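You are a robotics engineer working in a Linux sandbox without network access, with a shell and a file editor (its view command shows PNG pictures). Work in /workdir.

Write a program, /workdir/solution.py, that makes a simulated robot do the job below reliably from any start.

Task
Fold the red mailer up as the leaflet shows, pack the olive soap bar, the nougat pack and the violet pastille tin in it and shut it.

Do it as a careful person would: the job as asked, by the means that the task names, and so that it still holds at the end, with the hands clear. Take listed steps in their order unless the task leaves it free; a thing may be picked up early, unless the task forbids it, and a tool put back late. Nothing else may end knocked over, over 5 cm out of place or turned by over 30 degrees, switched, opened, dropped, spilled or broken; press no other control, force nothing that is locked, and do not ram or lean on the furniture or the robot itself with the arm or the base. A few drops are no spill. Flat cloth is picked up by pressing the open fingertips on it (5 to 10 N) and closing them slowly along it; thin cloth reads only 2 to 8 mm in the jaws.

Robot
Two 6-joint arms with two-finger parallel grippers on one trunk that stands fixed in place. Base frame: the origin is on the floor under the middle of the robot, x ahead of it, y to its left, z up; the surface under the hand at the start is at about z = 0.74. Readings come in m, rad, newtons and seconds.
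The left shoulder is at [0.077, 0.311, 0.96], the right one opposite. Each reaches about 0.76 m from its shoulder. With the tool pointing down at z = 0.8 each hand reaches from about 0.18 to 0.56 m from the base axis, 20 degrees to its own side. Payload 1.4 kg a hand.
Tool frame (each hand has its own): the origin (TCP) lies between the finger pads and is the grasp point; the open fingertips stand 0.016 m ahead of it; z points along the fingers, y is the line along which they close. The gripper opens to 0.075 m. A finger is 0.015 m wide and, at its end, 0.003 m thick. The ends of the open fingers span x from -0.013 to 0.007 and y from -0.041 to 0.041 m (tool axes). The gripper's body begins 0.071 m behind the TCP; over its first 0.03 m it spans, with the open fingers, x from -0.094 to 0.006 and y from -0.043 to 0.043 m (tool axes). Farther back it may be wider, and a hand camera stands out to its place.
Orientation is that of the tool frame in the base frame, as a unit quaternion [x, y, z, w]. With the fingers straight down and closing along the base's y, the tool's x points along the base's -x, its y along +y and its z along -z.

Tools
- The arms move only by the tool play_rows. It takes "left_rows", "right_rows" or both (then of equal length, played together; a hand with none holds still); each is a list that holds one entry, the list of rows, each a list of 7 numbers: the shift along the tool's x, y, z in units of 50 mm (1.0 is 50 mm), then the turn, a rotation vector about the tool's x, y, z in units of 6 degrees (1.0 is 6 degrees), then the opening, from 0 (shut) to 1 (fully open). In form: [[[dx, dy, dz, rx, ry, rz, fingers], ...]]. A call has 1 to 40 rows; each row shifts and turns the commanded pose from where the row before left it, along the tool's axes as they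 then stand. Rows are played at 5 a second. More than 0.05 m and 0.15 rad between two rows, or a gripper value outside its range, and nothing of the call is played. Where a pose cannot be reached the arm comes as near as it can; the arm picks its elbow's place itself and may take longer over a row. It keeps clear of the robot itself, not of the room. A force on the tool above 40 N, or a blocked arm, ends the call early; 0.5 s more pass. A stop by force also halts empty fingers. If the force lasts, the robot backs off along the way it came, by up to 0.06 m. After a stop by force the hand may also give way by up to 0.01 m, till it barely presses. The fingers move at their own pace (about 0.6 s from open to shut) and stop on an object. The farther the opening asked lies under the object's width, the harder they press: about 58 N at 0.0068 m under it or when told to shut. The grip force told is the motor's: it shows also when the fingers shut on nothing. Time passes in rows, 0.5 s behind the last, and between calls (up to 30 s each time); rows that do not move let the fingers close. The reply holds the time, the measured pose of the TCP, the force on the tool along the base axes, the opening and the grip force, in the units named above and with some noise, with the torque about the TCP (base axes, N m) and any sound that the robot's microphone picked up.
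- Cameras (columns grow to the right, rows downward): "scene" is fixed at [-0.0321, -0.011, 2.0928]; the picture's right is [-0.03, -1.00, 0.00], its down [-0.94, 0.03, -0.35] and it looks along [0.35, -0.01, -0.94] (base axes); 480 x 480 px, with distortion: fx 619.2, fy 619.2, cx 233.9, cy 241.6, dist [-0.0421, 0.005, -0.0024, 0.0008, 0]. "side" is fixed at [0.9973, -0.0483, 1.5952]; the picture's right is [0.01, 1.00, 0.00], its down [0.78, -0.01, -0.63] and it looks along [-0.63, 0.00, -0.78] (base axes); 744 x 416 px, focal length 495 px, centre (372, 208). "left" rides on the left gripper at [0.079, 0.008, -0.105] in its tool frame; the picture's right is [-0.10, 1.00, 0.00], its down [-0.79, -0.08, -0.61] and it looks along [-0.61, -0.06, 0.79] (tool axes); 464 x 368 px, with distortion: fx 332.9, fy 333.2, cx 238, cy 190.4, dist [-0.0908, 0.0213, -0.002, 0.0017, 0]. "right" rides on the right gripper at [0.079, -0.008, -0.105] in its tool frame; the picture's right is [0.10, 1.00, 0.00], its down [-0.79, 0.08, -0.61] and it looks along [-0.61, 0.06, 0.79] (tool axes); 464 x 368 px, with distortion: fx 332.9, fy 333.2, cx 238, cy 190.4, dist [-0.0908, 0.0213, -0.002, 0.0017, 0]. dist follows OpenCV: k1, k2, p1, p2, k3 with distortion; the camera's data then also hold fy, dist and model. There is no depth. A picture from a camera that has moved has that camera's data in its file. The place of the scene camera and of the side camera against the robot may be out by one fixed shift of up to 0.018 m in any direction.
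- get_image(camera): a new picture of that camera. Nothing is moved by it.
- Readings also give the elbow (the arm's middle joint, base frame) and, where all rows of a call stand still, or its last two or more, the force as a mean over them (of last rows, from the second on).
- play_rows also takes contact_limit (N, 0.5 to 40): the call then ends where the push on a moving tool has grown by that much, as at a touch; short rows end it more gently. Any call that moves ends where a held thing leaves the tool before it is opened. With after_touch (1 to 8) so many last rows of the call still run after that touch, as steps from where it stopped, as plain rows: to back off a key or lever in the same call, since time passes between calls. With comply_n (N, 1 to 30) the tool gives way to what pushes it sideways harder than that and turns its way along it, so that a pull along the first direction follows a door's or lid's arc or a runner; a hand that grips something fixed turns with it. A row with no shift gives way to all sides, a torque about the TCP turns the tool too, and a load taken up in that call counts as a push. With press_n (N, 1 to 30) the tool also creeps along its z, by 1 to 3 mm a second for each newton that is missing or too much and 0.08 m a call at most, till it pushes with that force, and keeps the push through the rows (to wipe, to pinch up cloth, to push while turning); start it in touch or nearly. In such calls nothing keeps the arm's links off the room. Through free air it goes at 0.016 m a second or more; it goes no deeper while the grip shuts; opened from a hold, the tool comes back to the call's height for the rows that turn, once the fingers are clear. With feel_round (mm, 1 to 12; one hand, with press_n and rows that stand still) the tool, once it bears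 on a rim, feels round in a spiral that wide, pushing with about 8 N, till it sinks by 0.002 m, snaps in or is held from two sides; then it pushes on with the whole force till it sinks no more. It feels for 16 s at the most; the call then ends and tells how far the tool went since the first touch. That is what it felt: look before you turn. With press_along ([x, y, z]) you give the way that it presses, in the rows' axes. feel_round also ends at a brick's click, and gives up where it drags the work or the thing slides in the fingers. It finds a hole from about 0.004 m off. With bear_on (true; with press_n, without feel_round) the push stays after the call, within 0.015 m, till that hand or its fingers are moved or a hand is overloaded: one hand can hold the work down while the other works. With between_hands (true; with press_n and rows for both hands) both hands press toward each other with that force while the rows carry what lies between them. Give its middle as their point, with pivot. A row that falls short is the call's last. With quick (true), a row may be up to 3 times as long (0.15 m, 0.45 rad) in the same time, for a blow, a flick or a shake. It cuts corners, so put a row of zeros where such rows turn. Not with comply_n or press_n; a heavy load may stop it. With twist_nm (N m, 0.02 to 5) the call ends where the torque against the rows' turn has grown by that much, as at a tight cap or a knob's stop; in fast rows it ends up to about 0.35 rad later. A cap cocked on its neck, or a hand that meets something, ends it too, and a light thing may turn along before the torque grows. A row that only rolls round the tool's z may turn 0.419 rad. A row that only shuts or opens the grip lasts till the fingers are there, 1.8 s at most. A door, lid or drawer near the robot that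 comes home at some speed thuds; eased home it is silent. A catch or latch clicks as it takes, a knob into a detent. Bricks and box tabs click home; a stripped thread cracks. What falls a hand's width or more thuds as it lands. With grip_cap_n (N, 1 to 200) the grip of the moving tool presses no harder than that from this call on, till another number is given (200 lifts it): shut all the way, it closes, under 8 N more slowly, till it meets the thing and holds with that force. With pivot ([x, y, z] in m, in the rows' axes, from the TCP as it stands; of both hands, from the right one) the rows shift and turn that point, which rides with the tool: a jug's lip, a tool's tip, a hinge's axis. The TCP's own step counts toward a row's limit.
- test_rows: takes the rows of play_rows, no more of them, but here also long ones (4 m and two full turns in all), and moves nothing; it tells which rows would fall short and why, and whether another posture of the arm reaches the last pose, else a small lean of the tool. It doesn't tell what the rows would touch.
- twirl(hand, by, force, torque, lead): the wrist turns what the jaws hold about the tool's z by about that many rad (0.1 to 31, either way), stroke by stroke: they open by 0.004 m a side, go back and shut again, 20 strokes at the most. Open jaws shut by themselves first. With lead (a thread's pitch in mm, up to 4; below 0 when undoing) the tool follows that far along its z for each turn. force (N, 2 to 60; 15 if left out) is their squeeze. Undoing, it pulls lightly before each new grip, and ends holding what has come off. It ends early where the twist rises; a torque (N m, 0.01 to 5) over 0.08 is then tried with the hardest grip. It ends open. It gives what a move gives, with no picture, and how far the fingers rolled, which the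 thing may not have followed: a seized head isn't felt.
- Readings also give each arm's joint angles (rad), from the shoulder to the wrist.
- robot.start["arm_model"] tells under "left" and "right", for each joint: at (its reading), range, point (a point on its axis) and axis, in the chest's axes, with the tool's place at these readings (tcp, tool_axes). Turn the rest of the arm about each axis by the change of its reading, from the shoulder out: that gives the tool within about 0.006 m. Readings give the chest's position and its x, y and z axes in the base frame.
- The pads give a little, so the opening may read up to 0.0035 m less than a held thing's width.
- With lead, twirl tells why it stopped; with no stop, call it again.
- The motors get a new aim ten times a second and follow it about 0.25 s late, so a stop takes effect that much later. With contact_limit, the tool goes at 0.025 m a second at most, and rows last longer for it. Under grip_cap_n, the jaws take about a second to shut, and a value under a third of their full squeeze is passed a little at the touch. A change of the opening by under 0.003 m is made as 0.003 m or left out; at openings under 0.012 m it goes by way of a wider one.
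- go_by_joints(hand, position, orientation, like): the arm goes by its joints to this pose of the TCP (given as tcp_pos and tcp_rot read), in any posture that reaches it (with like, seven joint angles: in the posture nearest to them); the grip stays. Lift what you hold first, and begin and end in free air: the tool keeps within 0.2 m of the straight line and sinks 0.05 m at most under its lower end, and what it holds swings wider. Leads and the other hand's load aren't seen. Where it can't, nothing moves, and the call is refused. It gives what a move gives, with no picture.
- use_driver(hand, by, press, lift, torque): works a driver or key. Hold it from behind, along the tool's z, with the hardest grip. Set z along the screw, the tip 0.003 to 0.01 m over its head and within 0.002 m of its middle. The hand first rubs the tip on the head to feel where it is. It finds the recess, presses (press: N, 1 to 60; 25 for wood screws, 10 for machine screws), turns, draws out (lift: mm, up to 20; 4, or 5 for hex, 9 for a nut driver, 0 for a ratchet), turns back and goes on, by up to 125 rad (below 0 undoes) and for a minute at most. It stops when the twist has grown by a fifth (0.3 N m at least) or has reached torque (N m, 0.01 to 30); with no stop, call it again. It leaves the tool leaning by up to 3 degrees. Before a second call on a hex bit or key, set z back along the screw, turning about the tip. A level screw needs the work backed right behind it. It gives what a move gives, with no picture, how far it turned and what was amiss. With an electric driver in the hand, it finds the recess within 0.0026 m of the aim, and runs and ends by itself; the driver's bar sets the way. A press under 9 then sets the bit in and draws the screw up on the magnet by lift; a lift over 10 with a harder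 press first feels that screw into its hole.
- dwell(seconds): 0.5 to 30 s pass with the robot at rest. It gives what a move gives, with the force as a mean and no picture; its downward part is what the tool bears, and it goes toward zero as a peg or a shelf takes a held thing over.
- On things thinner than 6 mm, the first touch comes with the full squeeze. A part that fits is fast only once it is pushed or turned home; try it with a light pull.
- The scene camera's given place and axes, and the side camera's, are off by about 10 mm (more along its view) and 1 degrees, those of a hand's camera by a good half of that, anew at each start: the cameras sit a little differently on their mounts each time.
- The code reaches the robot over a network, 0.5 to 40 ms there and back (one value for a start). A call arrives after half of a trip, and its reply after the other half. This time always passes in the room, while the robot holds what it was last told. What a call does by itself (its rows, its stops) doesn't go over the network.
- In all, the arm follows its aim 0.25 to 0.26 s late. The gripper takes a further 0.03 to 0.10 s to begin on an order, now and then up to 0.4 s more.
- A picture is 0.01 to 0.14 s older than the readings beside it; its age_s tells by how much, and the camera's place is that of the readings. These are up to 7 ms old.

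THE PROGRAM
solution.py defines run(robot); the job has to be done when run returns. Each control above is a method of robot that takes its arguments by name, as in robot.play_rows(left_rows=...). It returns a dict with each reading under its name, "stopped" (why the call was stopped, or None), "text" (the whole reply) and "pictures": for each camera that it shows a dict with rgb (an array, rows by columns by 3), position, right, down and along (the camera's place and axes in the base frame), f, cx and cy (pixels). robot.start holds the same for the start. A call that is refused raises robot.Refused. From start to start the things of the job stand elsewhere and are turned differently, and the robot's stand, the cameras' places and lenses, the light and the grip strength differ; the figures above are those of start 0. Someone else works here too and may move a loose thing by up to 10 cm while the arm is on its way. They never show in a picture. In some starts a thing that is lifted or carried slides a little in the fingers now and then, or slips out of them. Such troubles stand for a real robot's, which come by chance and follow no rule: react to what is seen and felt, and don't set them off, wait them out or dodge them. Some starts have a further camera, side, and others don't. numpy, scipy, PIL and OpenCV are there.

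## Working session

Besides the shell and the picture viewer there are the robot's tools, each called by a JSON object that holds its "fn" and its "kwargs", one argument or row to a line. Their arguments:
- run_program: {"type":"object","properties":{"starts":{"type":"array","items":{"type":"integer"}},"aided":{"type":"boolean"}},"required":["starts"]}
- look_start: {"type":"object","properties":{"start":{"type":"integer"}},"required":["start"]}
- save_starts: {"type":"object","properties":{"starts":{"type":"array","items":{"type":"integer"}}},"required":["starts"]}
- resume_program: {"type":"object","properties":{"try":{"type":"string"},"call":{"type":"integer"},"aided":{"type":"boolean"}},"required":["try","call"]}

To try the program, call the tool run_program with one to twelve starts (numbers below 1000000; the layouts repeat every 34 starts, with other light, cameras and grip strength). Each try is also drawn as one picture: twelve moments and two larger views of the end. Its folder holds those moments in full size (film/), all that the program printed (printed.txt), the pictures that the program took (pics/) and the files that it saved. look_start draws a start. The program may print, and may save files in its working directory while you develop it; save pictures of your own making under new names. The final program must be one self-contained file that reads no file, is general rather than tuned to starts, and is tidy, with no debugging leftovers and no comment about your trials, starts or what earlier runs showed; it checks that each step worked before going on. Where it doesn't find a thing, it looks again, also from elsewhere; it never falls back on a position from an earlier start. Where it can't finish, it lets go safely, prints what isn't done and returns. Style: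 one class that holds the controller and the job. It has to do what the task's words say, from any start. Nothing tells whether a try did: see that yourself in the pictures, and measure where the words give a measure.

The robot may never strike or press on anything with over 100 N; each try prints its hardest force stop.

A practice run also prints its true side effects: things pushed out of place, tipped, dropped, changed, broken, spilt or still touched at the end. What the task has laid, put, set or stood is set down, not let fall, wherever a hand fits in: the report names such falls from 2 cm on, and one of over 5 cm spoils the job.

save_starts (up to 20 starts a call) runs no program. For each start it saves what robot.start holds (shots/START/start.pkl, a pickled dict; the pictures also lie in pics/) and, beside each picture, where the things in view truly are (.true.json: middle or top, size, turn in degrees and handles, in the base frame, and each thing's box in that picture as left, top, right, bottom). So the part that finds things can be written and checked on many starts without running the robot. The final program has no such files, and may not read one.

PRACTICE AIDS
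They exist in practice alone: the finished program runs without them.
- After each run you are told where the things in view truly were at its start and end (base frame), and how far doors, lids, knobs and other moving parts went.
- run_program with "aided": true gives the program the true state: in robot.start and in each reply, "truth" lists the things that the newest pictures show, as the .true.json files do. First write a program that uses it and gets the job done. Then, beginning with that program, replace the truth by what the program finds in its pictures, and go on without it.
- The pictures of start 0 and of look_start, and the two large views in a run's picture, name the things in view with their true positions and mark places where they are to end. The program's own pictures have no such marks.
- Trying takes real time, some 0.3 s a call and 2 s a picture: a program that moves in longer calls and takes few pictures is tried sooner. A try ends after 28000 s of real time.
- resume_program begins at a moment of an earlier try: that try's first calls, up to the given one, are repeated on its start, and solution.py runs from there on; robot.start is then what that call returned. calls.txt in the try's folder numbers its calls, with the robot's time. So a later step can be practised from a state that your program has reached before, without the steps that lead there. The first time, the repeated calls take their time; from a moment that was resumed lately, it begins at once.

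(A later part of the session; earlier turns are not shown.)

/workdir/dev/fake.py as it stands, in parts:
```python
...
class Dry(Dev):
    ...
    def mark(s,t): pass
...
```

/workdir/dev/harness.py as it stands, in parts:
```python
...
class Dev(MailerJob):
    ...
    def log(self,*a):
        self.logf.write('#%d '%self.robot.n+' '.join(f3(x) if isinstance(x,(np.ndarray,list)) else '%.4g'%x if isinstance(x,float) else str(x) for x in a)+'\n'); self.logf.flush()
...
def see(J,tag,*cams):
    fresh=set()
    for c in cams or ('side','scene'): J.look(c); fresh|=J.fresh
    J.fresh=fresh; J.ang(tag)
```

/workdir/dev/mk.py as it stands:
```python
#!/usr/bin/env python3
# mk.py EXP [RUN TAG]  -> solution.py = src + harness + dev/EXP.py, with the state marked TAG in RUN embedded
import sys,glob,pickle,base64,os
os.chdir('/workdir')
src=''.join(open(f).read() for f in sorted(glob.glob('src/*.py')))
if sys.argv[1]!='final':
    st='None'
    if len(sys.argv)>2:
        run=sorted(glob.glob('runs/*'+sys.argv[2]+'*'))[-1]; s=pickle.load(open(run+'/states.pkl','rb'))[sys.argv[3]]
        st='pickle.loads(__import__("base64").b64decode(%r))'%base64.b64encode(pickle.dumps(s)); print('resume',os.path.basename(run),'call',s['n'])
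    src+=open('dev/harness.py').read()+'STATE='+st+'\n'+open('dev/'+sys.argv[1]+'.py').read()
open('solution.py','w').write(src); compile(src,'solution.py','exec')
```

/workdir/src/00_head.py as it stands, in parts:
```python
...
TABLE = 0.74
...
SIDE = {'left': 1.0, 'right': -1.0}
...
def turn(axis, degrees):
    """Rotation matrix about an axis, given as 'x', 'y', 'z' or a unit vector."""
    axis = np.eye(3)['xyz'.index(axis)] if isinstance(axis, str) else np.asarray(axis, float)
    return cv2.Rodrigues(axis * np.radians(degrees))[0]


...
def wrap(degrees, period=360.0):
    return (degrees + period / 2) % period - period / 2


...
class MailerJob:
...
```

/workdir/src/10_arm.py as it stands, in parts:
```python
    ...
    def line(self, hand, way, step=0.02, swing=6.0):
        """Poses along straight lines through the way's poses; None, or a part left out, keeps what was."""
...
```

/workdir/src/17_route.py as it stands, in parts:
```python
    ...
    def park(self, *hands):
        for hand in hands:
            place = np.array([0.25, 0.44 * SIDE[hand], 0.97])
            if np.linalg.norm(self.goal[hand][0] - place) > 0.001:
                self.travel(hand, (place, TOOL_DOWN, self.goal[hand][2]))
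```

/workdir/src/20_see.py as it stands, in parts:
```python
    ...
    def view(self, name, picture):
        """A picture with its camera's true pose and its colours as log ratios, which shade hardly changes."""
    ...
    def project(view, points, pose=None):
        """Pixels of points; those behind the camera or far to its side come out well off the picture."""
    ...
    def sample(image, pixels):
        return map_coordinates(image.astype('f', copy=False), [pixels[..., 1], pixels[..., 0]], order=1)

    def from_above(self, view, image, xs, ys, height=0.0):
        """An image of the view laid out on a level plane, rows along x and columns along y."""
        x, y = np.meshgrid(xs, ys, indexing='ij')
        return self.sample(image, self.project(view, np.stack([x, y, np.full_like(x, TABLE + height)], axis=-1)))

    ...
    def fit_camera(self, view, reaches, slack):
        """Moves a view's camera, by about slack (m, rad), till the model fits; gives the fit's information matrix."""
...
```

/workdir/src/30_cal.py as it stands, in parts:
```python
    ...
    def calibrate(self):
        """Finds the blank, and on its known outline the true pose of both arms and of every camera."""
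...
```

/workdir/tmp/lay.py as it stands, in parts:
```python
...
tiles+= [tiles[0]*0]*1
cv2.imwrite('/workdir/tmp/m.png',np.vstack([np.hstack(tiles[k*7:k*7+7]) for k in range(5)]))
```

```bash
cd /workdir; ls tmp | head -80; python3 - <<'E'
import json,glob
for f in sorted(glob.glob('shots/6/pics/*.true.json')):
    t=json.load(open(f)); t=t if isinstance(t,list) else t.get('things',t)
    print(f,[x['name'] for x in t])
print(t[0])
E
cat > dev/y1.py <<'E'
def experiment(J):
    J.max_stops=3; t0=time.process_time()
    misfit,shots,tips=J.calibrate(); J.log('cal',misfit,len(shots),len(tips),'box',J.box,'cpu',time.process_time()-t0)
    J.park(*SIDE); see(J,'cal',*J.fixed); J.mark('cal')
E
python3 dev/mk.py y1
```

```text
all.py
cal.py
cal2.py
col.py
col2.py
col3.py
colS.pkl
d.py
ds.pkl
ds.py
ds2.pkl
fit1.py
fit2.py
fit3.py
geo.py
k.py
k0.py
lay.py
leaf.png
log.txt
m.png
m0.png
m1.png
m2.png
poses.pkl
poses2.pkl
poses3.pkl
r.py
reach.py
rect.png
rect.py
t1.py
t2.py
table.png
table.py
texts.txt
tips.py
top.pkl
top.py
shots/6/pics/000_left.true.json ['red mailer', 'olive soap bar', 'red mailer inside', 'nougat pack', 'violet pastille tin', 'red mailer right front ear', 'red mailer front wall', 'red mailer left front ear', 'red mailer right outer wall', 'red mailer right wall top', 'red mailer left wall top', 'red mailer left inner wall', 'red mailer left outer wall', 'red mailer right inner wall', 'red mailer right back ear', 'red mailer back wall']
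shots/6/pics/000_right.true.json ['red mailer', 'olive soap bar', 'red mailer inside', 'nougat pack', 'violet pastille tin', 'red mailer right front ear', 'red mailer front wall', 'red mailer left front ear', 'red mailer right outer wall', 'red mailer right wall top', 'red mailer left wall top', 'red mailer left inner wall', 'red mailer left outer wall', 'red mailer right inner wall', 'red mailer right back ear', 'red mailer back wall']
shots/6/pics/000_scene.true.json ['red mailer', 'olive soap bar', 'red mailer inside', 'nougat pack', 'violet pastille tin', 'red mailer right front ear', 'red mailer front wall', 'red mailer left front ear', 'red mailer right outer wall', 'red mailer right wall top', 'red mailer left wall top', 'red mailer left inner wall', 'red mailer left outer wall', 'red mailer right inner wall', 'red mailer right back ear', 'red mailer back wall']
shots/6/pics/000_side.true.json ['red mailer', 'olive soap bar', 'red mailer inside', 'nougat pack', 'violet pastille tin', 'red mailer right front ear', 'red mailer front wall', 'red mailer left front ear', 'red mailer right outer wall', 'red mailer right wall top', 'red mailer left wall top', 'red mailer left inner wall', 'red mailer left outer wall', 'red mailer right inner wall', 'red mailer right back ear', 'red mailer back wall']
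{'name': 'red mailer', 'centre': [0.417, -0.08, 0.741], 'size': [0.186, 0.108, 0.003], 'yaw': -90.0, 'tilt': 0, 'foot_top_z': [0.74, 0.743], 'box': [349, 163, 419, 247]}
```

{"fn": "run_program", "kwargs": {
  "starts": [0,3,9,10],
  "aided": true
}}

```text
start 0: the program ran to its end; ended at 65 s after 33 calls; force stops 0; side effects: none; picture: runs/065_start0/film.png
truly, at the start (base frame, m): red mailer middle [0.36, -0.084, 0.741], turned -91.0 degrees; olive soap bar middle [0.614, 0.182, 0.748], turned 46.0 degrees; red mailer inside top [0.364, -0.084, 0.743], turned -91.0 degrees; nougat pack middle [0.548, -0.297, 0.748], turned -77.0 degrees; violet pastille tin middle [0.386, 0.202, 0.748], turned 157.0 degrees; red mailer right front ear middle [0.274, -0.196, 0.741], turned to -0.0 degrees (shut 90.0, open 0.0); red mailer front wall middle [0.275, -0.083, 0.741], turned to 0.0 degrees (shut 90.0, open 0.0); red mailer right outer wall middle [0.358, -0.209, 0.741], turned to -0.0 degrees (shut 90.0, open 0.0); red mailer right wall top middle [0.358, -0.244, 0.741], turned to 0.0 degrees (shut 90.0, open 0.0); red mailer right inner wall middle [0.357, -0.278, 0.741], turned to 0.0 degrees (shut 90.0, open 0.0); red mailer right back ear middle [0.443, -0.199, 0.741], turned to 0.0 degrees (shut 90.0, open 0.0); red mailer back wall middle [0.446, -0.085, 0.741], turned to -0.0 degrees (shut 90.0, open 0.0); red mailer left front ear middle [0.278, 0.031, 0.741], turned to -0.0 degrees (shut 90.0, open 0.0); red mailer left outer wall middle [0.362, 0.041, 0.741], turned to -0.0 degrees (shut 90.0, open 0.0); red mailer left wall top middle [0.363, 0.076, 0.741], turned to 0.0 degrees (shut 90.0, open 0.0); red mailer left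 back ear middle [0.446, 0.028, 0.741], turned to 0.0 degrees (shut 90.0, open 0.0)
truly, at the end (base frame, m): red mailer middle [0.36, -0.084, 0.741], turned -91.0 degrees; olive soap bar middle [0.614, 0.182, 0.748], turned 46.0 degrees; red mailer inside top [0.364, -0.084, 0.743], turned -91.0 degrees; nougat pack middle [0.548, -0.297, 0.748], turned -77.0 degrees; violet pastille tin middle [0.386, 0.202, 0.748], turned 157.0 degrees; small tower leg middle [0.299, -0.414, 0.766], turned -90.0 degrees; small tower leg middle [0.305, -0.483, 0.766], turned 90.0 degrees; tower arch middle [0.368, -0.435, 0.762], turned -90.0 degrees; small tower leg middle [0.299, -0.546, 0.766], turned 0.0 degrees; tower arch middle [0.368, -0.52, 0.762], turned -90.0 degrees; tower arch middle [0.42, -0.435, 0.762], turned -90.0 degrees; small tower leg middle [0.299, -0.603, 0.766], turned -90.0 degrees; tower arch middle [0.42, -0.52, 0.762], turned -90.0 degrees; red mailer right inner wall middle [0.357, -0.278, 0.741], turned to 0.0 degrees (shut 90.0, open 0.0); large tower leg middle [0.497, -0.431, 0.773], turned 180.0 degrees; large tower leg middle [0.487, -0.517, 0.773], turned -90.0 degrees
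truly, parts that move: red mailer right front ear turns from 90 (shut) to 0 (open) degrees: -0 at the start, -0 to -0 on the way, -0 at the end; red mailer front wall turns from 90 (shut) to 0 (open) degrees: 0 at the start, 0 to 0 on the way, 0 at the end; red mailer right outer wall turns from 90 (shut) to 0 (open) degrees: -0 at the start, -0 to -0 on the way, -0 at the end; red mailer right wall top turns from 90 (shut) to 0 (open) degrees: 0 at the start, 0 to 0 on the way, 0 at the end; red mailer right inner wall turns from 90 (shut) to 0 (open) degrees: 0 at the start, 0 to 0 on the way, 0 at the end; red mailer right back ear turns from 90 (shut) to 0 (open) degrees: 0 at the start, 0 to 0 on the way, 0 at the end; red mailer back wall turns from 90 (shut) to 0 (open) degrees: -0 at the start, -0 to -0 on the way, -0 at the end; red mailer left front ear turns from 90 (shut) to 0 (open) degrees: -0 at the start, -0 to -0 on the way, -0 at the end

start 3: the program ran to its end; ended at 60 s after 33 calls; force stops 0; side effects: none; picture: runs/065_start3/film.png
truly, at the start (base frame, m): red mailer middle [0.46, -0.189, 0.741], turned 24.0 degrees; olive soap bar middle [0.378, 0.127, 0.748], turned 115.0 degrees; red mailer inside top [0.458, -0.185, 0.743], turned 24.0 degrees; nougat pack middle [0.558, -0.375, 0.748], turned -121.0 degrees; violet pastille tin middle [0.677, 0.062, 0.748], turned -92.0 degrees; red mailer left wall top middle [0.314, -0.255, 0.741], turned to -0.0 degrees (shut 90.0, open 0.0); red mailer left inner wall middle [0.283, -0.269, 0.741], turned to -0.0 degrees (shut 90.0, open 0.0); red mailer left outer wall middle [0.346, -0.24, 0.741], turned to -0.0 degrees (shut 90.0, open 0.0); red mailer left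 back ear middle [0.321, -0.159, 0.741], turned to 0.0 degrees (shut 90.0, open 0.0); red mailer left front ear middle [0.391, -0.312, 0.741], turned to -0.0 degrees (shut 90.0, open 0.0); red mailer left lid wing middle [0.294, -0.078, 0.741], turned to 0.0 degrees (shut 90.0, open 0.0); red mailer back wall middle [0.424, -0.111, 0.741], turned to -0.0 degrees (shut 90.0, open 0.0); small tower leg middle [0.349, -0.464, 0.766], turned -90.0 degrees; red mailer front wall middle [0.495, -0.267, 0.741], turned to 0.0 degrees (shut 90.0, open 0.0); tower arch middle [0.418, -0.485, 0.762], turned -90.0 degrees; red mailer lid middle [0.39, -0.035, 0.741], turned to -0.0 degrees (shut 90.0, open 0.0)
truly, at the end (base frame, m): red mailer middle [0.46, -0.189, 0.741], turned 24.0 degrees; olive soap bar middle [0.378, 0.127, 0.748], turned 115.0 degrees; red mailer inside top [0.458, -0.185, 0.743], turned 24.0 degrees; nougat pack middle [0.558, -0.375, 0.748], turned -121.0 degrees; violet pastille tin middle [0.677, 0.062, 0.748], turned -92.0 degrees; small tower leg middle [0.349, -0.464, 0.766], turned -90.0 degrees; small tower leg middle [0.355, -0.533, 0.766], turned 90.0 degrees; tower arch middle [0.418, -0.485, 0.762], turned -90.0 degrees; small tower leg middle [0.349, -0.596, 0.766], turned 0.0 degrees; red mailer left inner wall middle [0.283, -0.269, 0.741], turned to -0.0 degrees (shut 90.0, open 0.0); tower arch middle [0.418, -0.57, 0.762], turned -90.0 degrees; red mailer left front ear middle [0.391, -0.312, 0.741], turned to -0.0 degrees (shut 90.0, open 0.0); red mailer left wall top middle [0.314, -0.255, 0.741], turned to -0.0 degrees (shut 90.0, open 0.0); tower arch middle [0.47, -0.485, 0.762], turned -90.0 degrees; small tower leg middle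 [0.349, -0.653, 0.766], turned -90.0 degrees; red mailer left outer wall middle [0.346, -0.24, 0.741], turned to -0.0 degrees (shut 90.0, open 0.0)
truly, parts that move: red mailer left wall top turns from 90 (shut) to 0 (open) degrees: -0 at the start, -0 to -0 on the way, -0 at the end; red mailer left inner wall turns from 90 (shut) to 0 (open) degrees: -0 at the start, -0 to -0 on the way, -0 at the end; red mailer left outer wall turns from 90 (shut) to 0 (open) degrees: -0 at the start, -0 to -0 on the way, -0 at the end; red mailer left back ear turns from 90 (shut) to 0 (open) degrees: 0 at the start, 0 to 0 on the way, 0 at the end; red mailer left front ear turns from 90 (shut) to 0 (open) degrees: -0 at the start, -0 to -0 on the way, -0 at the end; red mailer left lid wing turns from 90 (shut) to 0 (open) degrees: 0 at the start, 0 to 0 on the way, 0 at the end; red mailer back wall turns from 90 (shut) to 0 (open) degrees: -0 at the start, -0 to -0 on the way, -0 at the end; red mailer front wall turns from 90 (shut) to 0 (open) degrees: 0 at the start, 0 to 0 on the way, 0 at the end

start 9: the program ran to its end; ended at 66 s after 34 calls; force stops 0; side effects: none; picture: runs/065_start9/film.png
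truly, at the start (base frame, m): red mailer middle [0.51, 0.11, 0.741], turned 156.0 degrees; olive soap bar middle [0.642, 0.305, 0.748], turned 20.0 degrees; red mailer inside top [0.508, 0.106, 0.743], turned 156.0 degrees; nougat pack middle [0.548, -0.198, 0.748], turned -34.0 degrees; violet pastille tin middle [0.4, 0.336, 0.748], turned -42.0 degrees; red mailer right lid wing middle [0.345, -0.003, 0.741], turned to 0.0 degrees (shut 90.0, open 0.0); red mailer right front ear middle [0.44, 0.233, 0.741], turned to -0.0 degrees (shut 90.0, open 0.0); red mailer right inner wall middle [0.332, 0.189, 0.741], turned to -0.0 degrees (shut 90.0, open 0.0); red mailer right wall top middle [0.364, 0.175, 0.741], turned to -0.0 degrees (shut 90.0, open 0.0); red mailer right outer wall middle [0.395, 0.161, 0.741], turned to -0.0 degrees (shut 90.0, open 0.0); red mailer right back ear middle [0.372, 0.079, 0.741], turned to 0.0 degrees (shut 90.0, open 0.0); red mailer tuck flap middle [0.408, -0.118, 0.741], turned to -0.0 degrees (shut 90.0, open 0.0); red mailer lid middle [0.441, -0.045, 0.741], turned to -0.0 degrees (shut 90.0, open 0.0); red mailer front wall middle [0.544, 0.188, 0.741], turned to 0.0 degrees (shut 90.0, open 0.0); red mailer back wall middle [0.475, 0.031, 0.741], turned to -0.0 degrees (shut 90.0, open 0.0); red mailer left lid wing middle [0.537, -0.088, 0.741], turned to 0.0 degrees (shut 90.0, open 0.0)
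truly, at the end (base frame, m): red mailer middle [0.51, 0.11, 0.741], turned 156.0 degrees; olive soap bar middle [0.642, 0.305, 0.748], turned 20.0 degrees; red mailer inside top [0.508, 0.106, 0.743], turned 156.0 degrees; nougat pack middle [0.548, -0.198, 0.748], turned -34.0 degrees; violet pastille tin middle [0.4, 0.336, 0.748], turned -42.0 degrees; small tower leg middle [0.399, -0.446, 0.766], turned 0.0 degrees; small tower leg middle [0.399, -0.503, 0.766], turned -90.0 degrees; small tower leg middle [0.405, -0.383, 0.766], turned 90.0 degrees; small tower leg middle [0.399, -0.314, 0.766], turned -90.0 degrees; tower arch middle [0.468, -0.42, 0.762], turned -90.0 degrees; narrow tower shaft middle [0.44, -0.56, 0.761], turned -90.0 degrees; tower arch middle [0.468, -0.335, 0.762], turned -90.0 degrees; tower arch middle [0.52, -0.42, 0.762], turned -90.0 degrees; red mailer right inner wall middle [0.332, 0.189, 0.741], turned to -0.0 degrees (shut 90.0, open 0.0); tower arch middle [0.52, -0.335, 0.762], turned -90.0 degrees; red mailer right front ear middle [0.44, 0.233, 0.741], turned to -0.0 degrees (shut 90.0, open 0.0)
truly, parts that move: red mailer right lid wing turns from 90 (shut) to 0 (open) degrees: 0 at the start, 0 to 0 on the way, 0 at the end; red mailer right front ear turns from 90 (shut) to 0 (open) degrees: -0 at the start, -0 to -0 on the way, -0 at the end; red mailer right inner wall turns from 90 (shut) to 0 (open) degrees: -0 at the start, -0 to -0 on the way, -0 at the end; red mailer right wall top turns from 90 (shut) to 0 (open) degrees: -0 at the start, -0 to -0 on the way, -0 at the end; red mailer right outer wall turns from 90 (shut) to 0 (open) degrees: -0 at the start, -0 to -0 on the way, -0 at the end; red mailer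 right back ear turns from 90 (shut) to 0 (open) degrees: 0 at the start, 0 to 0 on the way, 0 at the end; red mailer tuck flap turns from 90 (shut) to 0 (open) degrees: -0 at the start, -0 to -0 on the way, -0 at the end; red mailer lid turns from 90 (shut) to 0 (open) degrees: -0 at the start, -0 to -0 on the way, -0 at the end

start 10: the program ran to its end; ended at 64 s after 34 calls; force stops 0; side effects: none; picture: runs/065_start10/film.png
truly, at the start (base frame, m): red mailer middle [0.328, 0.044, 0.741], turned -86.0 degrees; olive soap bar middle [0.47, 0.3, 0.748], turned -91.0 degrees; red mailer inside top [0.332, 0.044, 0.743], turned -86.0 degrees; nougat pack middle [0.406, -0.271, 0.748], turned -111.0 degrees; violet pastille tin middle [0.466, 0.207, 0.748], turned -25.0 degrees; red mailer right wall top middle [0.338, -0.115, 0.741], turned to 0.0 degrees (shut 90.0, open 0.0); red mailer right outer wall middle [0.336, -0.081, 0.741], turned to -0.0 degrees (shut 90.0, open 0.0); red mailer left wall top middle [0.318, 0.204, 0.741], turned to 0.0 degrees (shut 90.0, open 0.0); red mailer left outer wall middle [0.321, 0.169, 0.741], turned to -0.0 degrees (shut 90.0, open 0.0); red mailer right inner wall middle [0.34, -0.15, 0.741], turned to 0.0 degrees (shut 90.0, open 0.0); red mailer left inner wall middle [0.316, 0.238, 0.741], turned to 0.0 degrees (shut 90.0, open 0.0); red mailer left back ear middle [0.405, 0.163, 0.741], turned to 0.0 degrees (shut 90.0, open 0.0); red mailer right front ear middle [0.251, -0.075, 0.741], turned to -0.0 degrees (shut 90.0, open 0.0); red mailer right back ear middle [0.419, -0.064, 0.741], turned to 0.0 degrees (shut 90.0, open 0.0); red mailer left front ear middle [0.237,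 0.153, 0.741], turned to -0.0 degrees (shut 90.0, open 0.0); red mailer left lid wing middle [0.491, 0.16, 0.741], turned to 0.0 degrees (shut 90.0, open 0.0)
truly, at the end (base frame, m): red mailer middle [0.328, 0.044, 0.741], turned -86.0 degrees; olive soap bar middle [0.47, 0.3, 0.748], turned -91.0 degrees; red mailer inside top [0.332, 0.044, 0.743], turned -86.0 degrees; nougat pack middle [0.406, -0.271, 0.748], turned -111.0 degrees; violet pastille tin middle [0.466, 0.207, 0.748], turned -25.0 degrees; small tower leg middle [0.255, -0.433, 0.766], turned 90.0 degrees; small tower leg middle [0.249, -0.496, 0.766], turned 0.0 degrees; tower arch middle [0.318, -0.47, 0.762], turned -90.0 degrees; small tower leg middle [0.249, -0.364, 0.766], turned -90.0 degrees; tower arch middle [0.318, -0.385, 0.762], turned -90.0 degrees; small tower leg middle [0.249, -0.553, 0.766], turned -90.0 degrees; tower arch middle [0.37, -0.47, 0.762], turned -90.0 degrees; tower arch middle [0.37, -0.385, 0.762], turned -90.0 degrees; narrow tower shaft middle [0.29, -0.61, 0.761], turned -90.0 degrees; large tower leg middle [0.437, -0.467, 0.773], turned -90.0 degrees; large tower leg middle [0.447, -0.381, 0.773], turned 180.0 degrees
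truly, parts that move: red mailer right wall top turns from 90 (shut) to 0 (open) degrees: 0 at the start, 0 to 0 on the way, 0 at the end; red mailer right outer wall turns from 90 (shut) to 0 (open) degrees: -0 at the start, -0 to -0 on the way, -0 at the end; red mailer left wall top turns from 90 (shut) to 0 (open) degrees: 0 at the start, 0 to 0 on the way, 0 at the end; red mailer left outer wall turns from 90 (shut) to 0 (open) degrees: -0 at the start, -0 to -0 on the way, -0 at the end; red mailer right inner wall turns from 90 (shut) to 0 (open) degrees: 0 at the start, 0 to 0 on the way, 0 at the end; red mailer left inner wall turns from 90 (shut) to 0 (open) degrees: 0 at the start, 0 to 0 on the way, 0 at the end; red mailer left back ear turns from 90 (shut) to 0 (open) degrees: 0 at the start, 0 to 0 on the way, 0 at the end; red mailer right front ear turns from 90 (shut) to 0 (open) degrees: -0 at the start, -0 to -0 on the way, -0 at the end
```

```bash
cd /workdir; dev/l2
```

```text
== runs/065_start0
#30 cal .6979 12 4 box [.3569 -.0853 -1.011] cpu 13.12
#33 = cal M [.36 -.084 .741] -1 t0 
#33 MARK cal
== runs/065_start10
#30 cal .8287 12 4 box [.3258 .0447 3.541] cpu 12.79
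#34 = cal M [.328 .044 .741] 4 t0 
#34 MARK cal
== runs/065_start3
#30 cal .7005 12 4 box [.457 -.1896 114.4] cpu 13.15
#33 = cal M [.46 -.189 .741] 114 t0 
#33 MARK cal
== runs/065_start9
#30 cal .6876 12 4 box [.5077 .1109 -114.1] cpu 11.45
#34 = cal M [.51 .11 .741] -114 t0 
#34 MARK cal
```

```bash
cd /workdir
cat > dev/data.py <<'E'
# offline data: start pictures with cameras fitted on the true blank
import sys,pickle,json,os,glob,numpy as np,importlib.util
os.chdir('/workdir')
src=''.join(open(f).read() for f in sorted(glob.glob('src/*.py'))); exec(compile(src,'src','exec'))
class Stub:
    class Refused(Exception): pass
    def __init__(s,st): s.start=dict(pickle.load(open(f'shots/{st}/start.pkl','rb')),text='')
def truth(st):
    T={}
    for f in glob.glob(f'shots/{st}/pics/*.true.json'):
        t=json.load(open(f)); T.update({x['name']:x for x in (t if isinstance(t,list) else t['things'])})
    return T
def start(st):
    J=MailerJob(Stub(st)); T=truth(st); m=T['red mailer']; J.box=np.array([*m['centre'][:2],wrap(m['yaw']+90)])
    V=[J.view(n,J.robot.start['pictures'][n]) for n in J.fixed]
    for v in V: J.fit_camera(v,(20,12,6,3,3),(.012,.015)); J.mount[v['name']]=(v['place'],v['axes'])
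    return J,V,T
E
cat > tmp/lay2.py <<'E'
exec(open('/workdir/dev/data.py').read())
xs=np.arange(1.0,.1,-.003); ys=np.arange(.55,-.6,-.003); tiles=[]
for st in range(34):
    J,V,T=start(st); v=V[0]
    im=np.stack([J.from_above(v,v['rgb'][...,c],xs,ys) for c in (2,1,0)],-1).astype('u1').copy()
    px=lambda p:(int((.55-p[1])/.003),int((1-p[0])/.003))
    for n in ('olive soap bar','violet pastille tin','nougat pack'):
        if n in T: cv2.circle(im,px(T[n]['centre']),3,(0,255,255),-1)
    for x in (.3,.5,.7): cv2.line(im,px((x,.55)),px((x,.52)),(0,255,0))
    cv2.line(im,px((.1,0)),px((.14,0)),(0,255,0))
    cv2.putText(im,'%d %s H%d'%(st,'S' if len(V)>1 else '-',J.box[2]),(3,16),0,.6,(0,255,255),2); tiles.append(im)
tiles+=[tiles[0]*0]
cv2.imwrite('tmp/m.png',np.vstack([np.hstack(tiles[i:i+5]) for i in range(0,35,5)]))
E
python3 tmp/lay2.py
```

```text
(no output)
```

View /workdir/tmp/m.png

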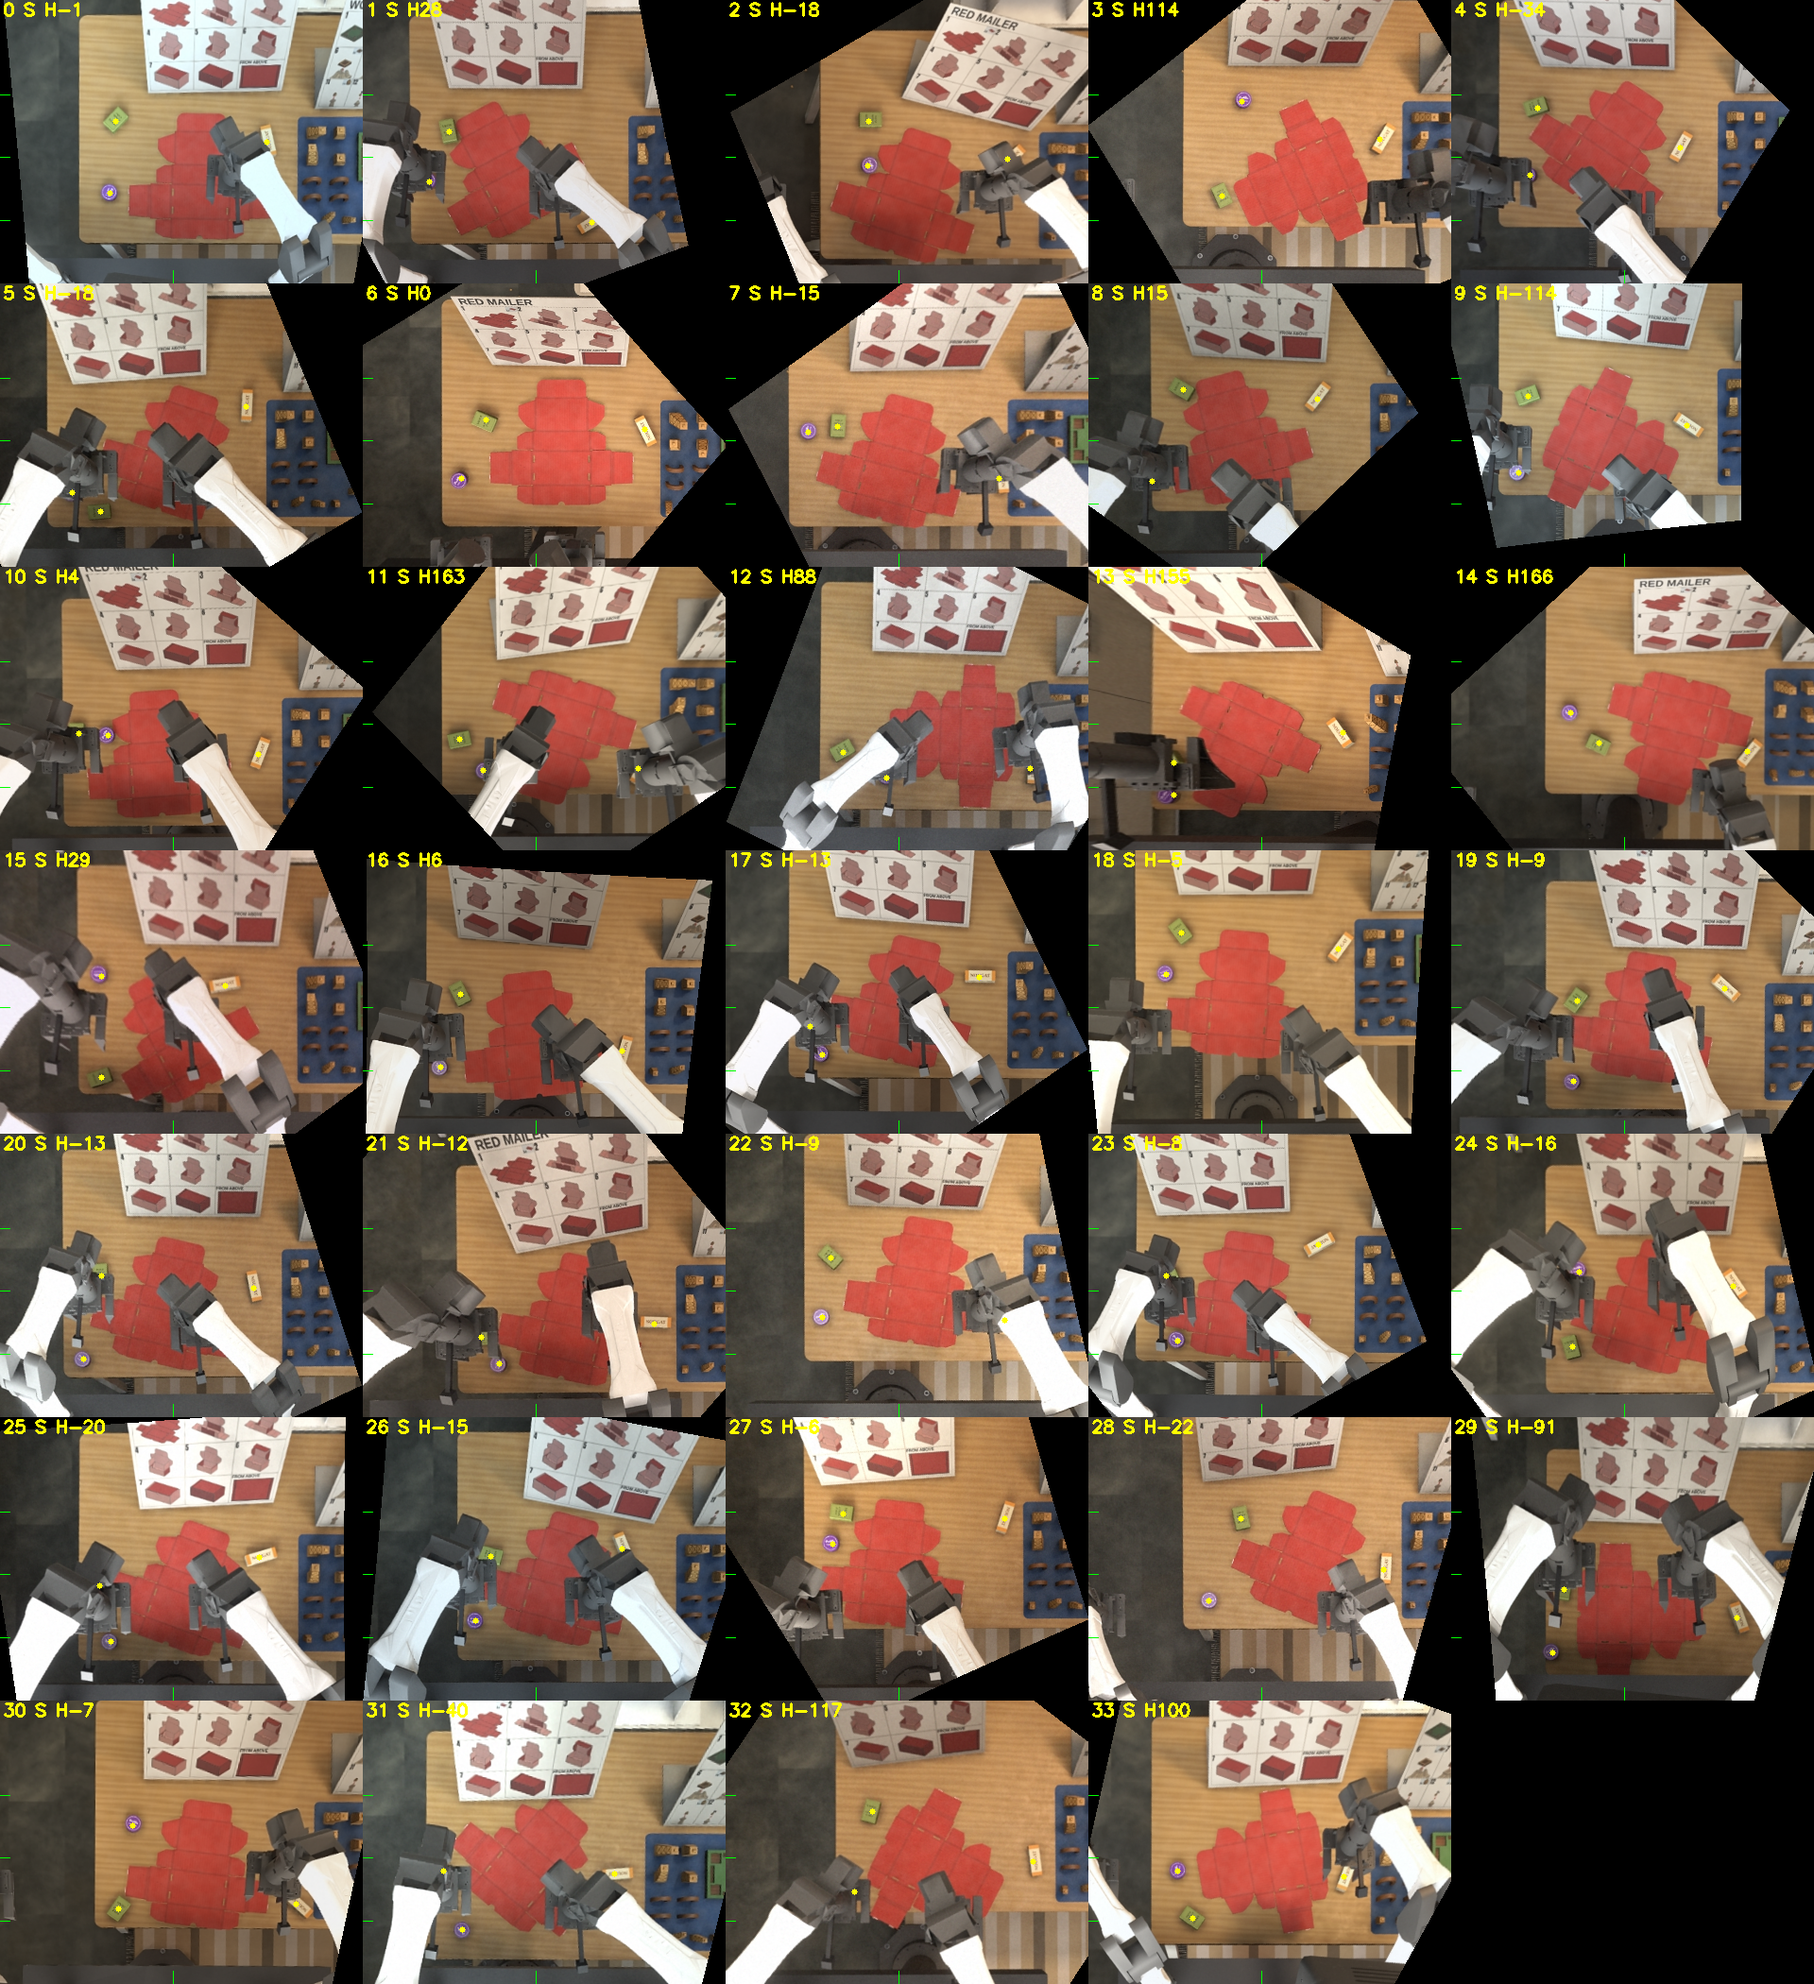

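```bash
cd /workdir; cat > tmp/q.py <<'E'
exec(open('/workdir/dev/data.py').read())
import collections
c=collections.Counter()
for st in range(34):
    T=truth(st); c.update(n for n in T if 'mailer' not in n)
    for n in T:
        if 'leaf' in n and st<8: print(st,T[n])
    s=Stub(st).start['pictures']; 
    print(st,' '.join('%s%s f%.0f %s'%(n[:2],np.round(s[n]['position'],2),s[n]['f'],s[n]['rgb'].shape[:2]) for n in s if n not in SIDE),'|',' '.join('%s(%.2f %.2f %d)'%(n[0],*T[n]['centre'][:2],T[n]['yaw']) for n in ('olive soap bar','violet pastille tin','nougat pack') if n in T))
print(c)
E
python3 tmp/q.py | sed 's/  */ /g; s/0\././g'; cat tmp/table.py | head -40
```

```text
0 sc[-.03 -.01 2.09] f619 (480, 480) si[ 1. -.05 1.6 ] f495 (416, 744) | o(.61 .18 46) v(.39 .20 157) n(.55 -.30 -77)
1 sc[-. -.07 1.97] f619 (480, 480) si[.07 .89 1.63] f572 (416, 744) | o(.58 .28 -79) v(.42 .34 -101) n(.29 -.18 31)
2 sc[.19 .43 2.08] f619 (480, 480) si[ .84 -.29 1.61] f430 (416, 744) | o(.62 .10 0) v(.47 .10 -156) n(.49 -.35 44)
3 sc[.3 .21 1.76] f508 (480, 480) si[ .07 -.61 1.43] f476 (416, 744) | o(.38 .13 115) v(.68 .06 -92) n(.56 -.38 -121)
4 sc[ .31 -.18 1.67] f416 (480, 480) si[.29 .6 1.49] f535 (416, 744) | o(.66 .28 -162) v(.44 .30 115) n(.53 -.18 -119)
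5 sc[ .18 -.04 1.76] f460 (480, 480) si[.24 .79 1.35] f546 (416, 744) | o(.28 .23 5) v(.34 .32 78) n(.61 -.23 -93)
6 sc[ .71 -.23 1.7 ] f475 (480, 480) si[.34 .52 1.53] f520 (416, 744) | o(.57 .16 -23) v(.38 .24 -32) n(.54 -.34 -64)
7 sc[.26 .32 1.74] f532 (480, 480) si[.87 .31 1.62] f524 (416, 744) | o(.55 .20 86) v(.53 .29 -9) n(.38 -.32 -85)
8 sc[ .3 -.15 1.72] f515 (480, 480) si[.34 .73 1.46] f542 (416, 744) | o(.66 .25 -31) v(.37 .35 143) n(.63 -.18 -128)
9 sc[.28 .05 1.77] f594 (480, 480) si[ .31 -.59 1.48] f530 (416, 744) | o(.64 .30 20) v(.40 .34 -42) n(.55 -.20 -34)
10 sc[ .3 -.15 1.69] f428 (480, 480) si[.23 .63 1.39] f519 (416, 744) | o(.47 .30 -91) v(.47 .21 -25) n(.41 -.27 -111)
11 sc[.29 .17 1.69] f526 (480, 480) si[ .42 -.68 1.42] f491 (416, 744) | o(.45 .24 -168) v(.35 .17 8) n(.36 -.32 -116)
12 sc[.08 .07 2.01] f610 (480, 480) si[ .14 -.77 1.3 ] f531 (416, 744) | o(.41 .18 -151) v(.33 .04 84) n(.36 -.42 88)
13 sc[ .34 -.7 1.4 ] f495 (480, 480) si[.14 .69 1.4 ] f572 (416, 744) | o(.38 .28 36) v(.28 .28 -39) n(.47 -.26 125)
14 sc[ .61 -. 1.81] f455 (480, 480) si[ .02 -.91 1.66] f572 (416, 744) | o(.44 .08 155) v(.54 .17 47) n(.41 -.39 52)
15 sc[ .11 -.18 1.72] f382 (480, 480) si[ .91 -.17 1.57] f566 (416, 744) | o(.28 .23 19) v(.60 .23 90) n(.57 -.16 -170)
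16 sc[.27 .03 1.78] f496 (480, 480) si[.06 .92 1.67] f572 (416, 744) | o(.54 .24 -63) v(.31 .30 12) n(.36 -.27 75)
17 sc[ .07 -.18 2.05] f592 (480, 480) si[.33 .72 1.36] f554 (416, 744) | o(.44 .28 -94) v(.35 .24 26) n(.60 -.26 179)
18 sc[.37 .06 1.72] f453 (480, 480) si[-.06 .87 1.47] f572 (416, 744) | o(.74 .26 -54) v(.61 .30 111) n(.69 -.24 -126)
19 sc[ .25 -.23 1.74] f366 (480, 480) si[.67 .45 1.49] f572 (416, 744) | o(.52 .15 54) v(.27 .16 -107) n(.56 -.32 -42)
20 sc[ .03 -.09 2.07] f581 (480, 480) si[ .19 -.92 1.66] f572 (416, 744) | o(.55 .23 92) v(.28 .29 -122) n(.51 -.25 101)
21 sc[ .2 -.26 1.7 ] f394 (480, 480) si[.76 .27 1.51] f572 (416, 744) | o(.35 .17 2) v(.27 .12 176) n(.40 -.38 177)
22 sc[.29 .08 1.79] f397 (480, 480) si[.33 .67 1.57] f572 (416, 744) | o(.61 .21 137) v(.42 .24 -60) n(.41 -.34 78)
23 sc[ .05 -.12 2.03] f619 (480, 480) si[.26 .73 1.39] f572 (416, 744) | o(.55 .30 24) v(.34 .27 -121) n(.65 -.18 29)
24 sc[ .09 -.14 1.69] f449 (480, 480) si[.06 .85 1.54] f572 (416, 744) | o(.32 .17 -75) v(.56 .14 -77) n(.52 -.35 124)
25 sc[ .24 -.01 1.75] f452 (480, 480) si[ .34 -.7 1.43] f520 (416, 744) | o(.46 .23 -90) v(.29 .20 40) n(.56 -.27 -163)
26 sc[.2 .04 1.72] f459 (480, 480) si[ .13 -.66 1.39] f572 (416, 744) | o(.56 .14 166) v(.35 .19 89) n(.58 -.27 112)
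27 sc[ .31 -.15 1.72] f518 (480, 480) si[ .43 -.72 1.41] f492 (416, 744) | o(.69 .18 172) v(.60 .21 -90) n(.68 -.34 72)
28 sc[.16 .1 2.1 ] f602 (480, 480) si[ .39 -.68 1.46] f476 (416, 744) | o(.68 .07 102) v(.42 .17 115) n(.52 -.39 -93)
29 sc[.02 .01 1.73] f568 (480, 480) si[ .76 -.42 1.59] f418 (416, 744) | o(.45 .19 -99) v(.25 .23 -59) n(.36 -.36 -70)
30 sc[.2 .08 1.77] f401 (480, 480) si[.14 .66 1.93] f572 (416, 744) | o(.34 .17 -125) v(.60 .13 -110) n(.35 -.39 -42)
31 sc[.24 .14 1.74] f361 (480, 480) si[ .13 -.68 1.32] f562 (416, 744) | o(.46 .29 123) v(.27 .23 45) n(.45 -.25 5)
32 sc[ .39 -.17 1.76] f400 (480, 480) si[ .27 -.71 1.5 ] f474 (416, 744) | o(.65 .09 -105) v(.39 .14 63) n(.49 -.43 -83)
33 sc[-.05 .21 2.04] f619 (480, 480) si[-. -.89 1.53] f572 (416, 744) | o(.31 .22 145) v(.46 .27 -7) n(.44 -.26 69)
Counter({'olive soap bar': 34, 'nougat pack': 34, 'violet pastille tin': 34, 'small tower leg': 8, 'tower arch': 4, 'large tower leg': 1})
import pickle, json, numpy as np, cv2, sys
from PIL import Image
def proj(p,X):
    d=X-p['position']; z=d@p['along']; x=d@p['right']/z; y=d@p['down']/z
    r2=x*x+y*y
    if 'dist' in p:
        k1,k2,p1,p2,k3=p['dist']; s=1+k1*r2+k2*r2*r2+k3*r2**3
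        x,y=x*s+2*p1*x*y+p2*(r2+2*x*x), y*s+p1*(r2+2*y*y)+2*p2*x*y
    return np.where((z>0)&(r2<1.5),p['f']*x+p['cx'],-9), p.get('fy',p['f'])*y+p['cy']
out=[]
for i in range(34):
    s=pickle.load(open(f'shots/{i}/start.pkl','rb'))
    y,x=np.meshgrid(np.arange(.55,-.6,-.0036),np.arange(.95,.1,-.0036))
    X=np.stack([x,y,0*x+.741],-1)
    px,py=proj(s['pictures']['side'],X)
    im=cv2.remap(s['pictures']['side']['rgb'],px.astype('f'),py.astype('f'),cv2.INTER_AREA)
    px,py=proj(s['pictures']['scene'],X)
    im2=cv2.remap(s['pictures']['scene']['rgb'],px.astype('f'),py.astype('f'),cv2.INTER_AREA)
    im=np.where((im2.max(2,keepdims=True)==0),im,im2).copy()
    for sy in (.3,-.3): cv2.circle(im,(int((.55-sy)/.0036),int((.95-.06)/.0036)),int(.535/.0036),(0,255,255),1)
    for xx in (.3,.5): cv2.line(im,(0,int((.95-xx)/.0036)),(10,int((.95-xx)/.0036)),(255,255,0),2)
    cv2.putText(im,str(i),(5,20),0,.7,(255,255,0),2)
    out.append(im)
    print(i,np.round(s['pictures']['scene']['position'],2),s['pictures']['scene']['f'],np.round(s['pictures']['side']['position'],2),s['pictures']['side']['f'],s['pictures']['left']['f'])
out+= [out[0]*0]*2
Image.fromarray(np.vstack([np.hstack(out[r*6:r*6+6]) for r in range(6)])).save('tmp/table.png')
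```

```bash
cd /workdir; cat > tmp/col4.py <<'E'
exec(open('/workdir/dev/data.py').read())
tiles={n:[] for n in ('olive soap bar','violet pastille tin','nougat pack')}; rows=[]
for st in range(0,34):
    J,V,T=start(st)
    for v in V:
        w=v['wood']; ref=np.array([np.median(v['red_green'][w]),np.median(v['green_blue'][w]),np.median(np.log(v['light'][...,1][w]))])
        for n in tiles:
            t=T[n]; u=np.arange(-.06,.06,.001); A,B=np.meshgrid(u,u,indexing='ij'); P=np.stack([A,B,0*A],-1)@turn('z',t['yaw']+90).T+[*t['centre'][:2],TABLE+.017]
            px=J.project(v,P); im=np.stack([J.sample(v['rgb'][...,c],px) for c in (2,1,0)],-1)
            if v['name']=='scene' and st%2==0: tiles[n].append(im.astype('u1'))
            f=np.stack([J.sample(v['red_green'],px),J.sample(v['green_blue'],px),np.log(J.sample(v['light'][...,1],px)+1)],-1)-ref
            if n[0]=='n': rows.append(('ncream',np.median(f[35:85,49:71],axis=(0,1)))); rows.append(('norange',np.median(np.r_[f[16:21,50:70],f[99:104,50:70]],axis=(0,1))))
            else: rows.append((n,np.median(f[44:76,44:76],axis=(0,1))))
        rows.append(('ref',ref)); r=v['red']; rows.append(('red',np.array([np.median(v['red_green'][r]),np.median(v['green_blue'][r]),np.median(np.log(v['light'][...,1][r]))])-ref))
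for k in dict(rows): print(k,np.round(np.percentile([r for n,r in rows if n==k],[20,35,50,65,80],axis=0).T,2).tolist())
cv2.imwrite('tmp/m.png',np.vstack([np.hstack(t[:15]) for t in tiles.values()]))
E
python3 tmp/col4.py
```

```text
olive soap bar [[-0.29, -0.28, -0.28, -0.27, -0.24], [-0.02, 0.13, 0.14, 0.15, 0.16], [-0.19, 0.05, 0.11, 0.18, 0.22]]
violet pastille tin [[-0.09, -0.03, 0.04, 0.07, 0.09], [-0.88, -0.83, -0.77, -0.65, -0.58], [-0.45, -0.29, -0.21, -0.13, -0.05]]
ncream [[-0.18, -0.16, -0.15, -0.15, -0.14], [-0.22, -0.21, -0.2, -0.19, -0.18], [0.39, 0.44, 0.46, 0.48, 0.53]]
norange [[0.01, 0.08, 0.11, 0.13, 0.14], [0.04, 0.14, 0.21, 0.25, 0.28], [0.11, 0.16, 0.18, 0.21, 0.25]]
ref [[0.23, 0.24, 0.26, 0.26, 0.28], [0.38, 0.41, 0.41, 0.42, 0.43], [4.77, 4.83, 4.87, 4.91, 4.96]]
red [[0.6, 0.61, 0.61, 0.62, 0.62], [-0.28, -0.27, -0.26, -0.25, -0.23], [-0.58, -0.55, -0.52, -0.48, -0.44]]
```

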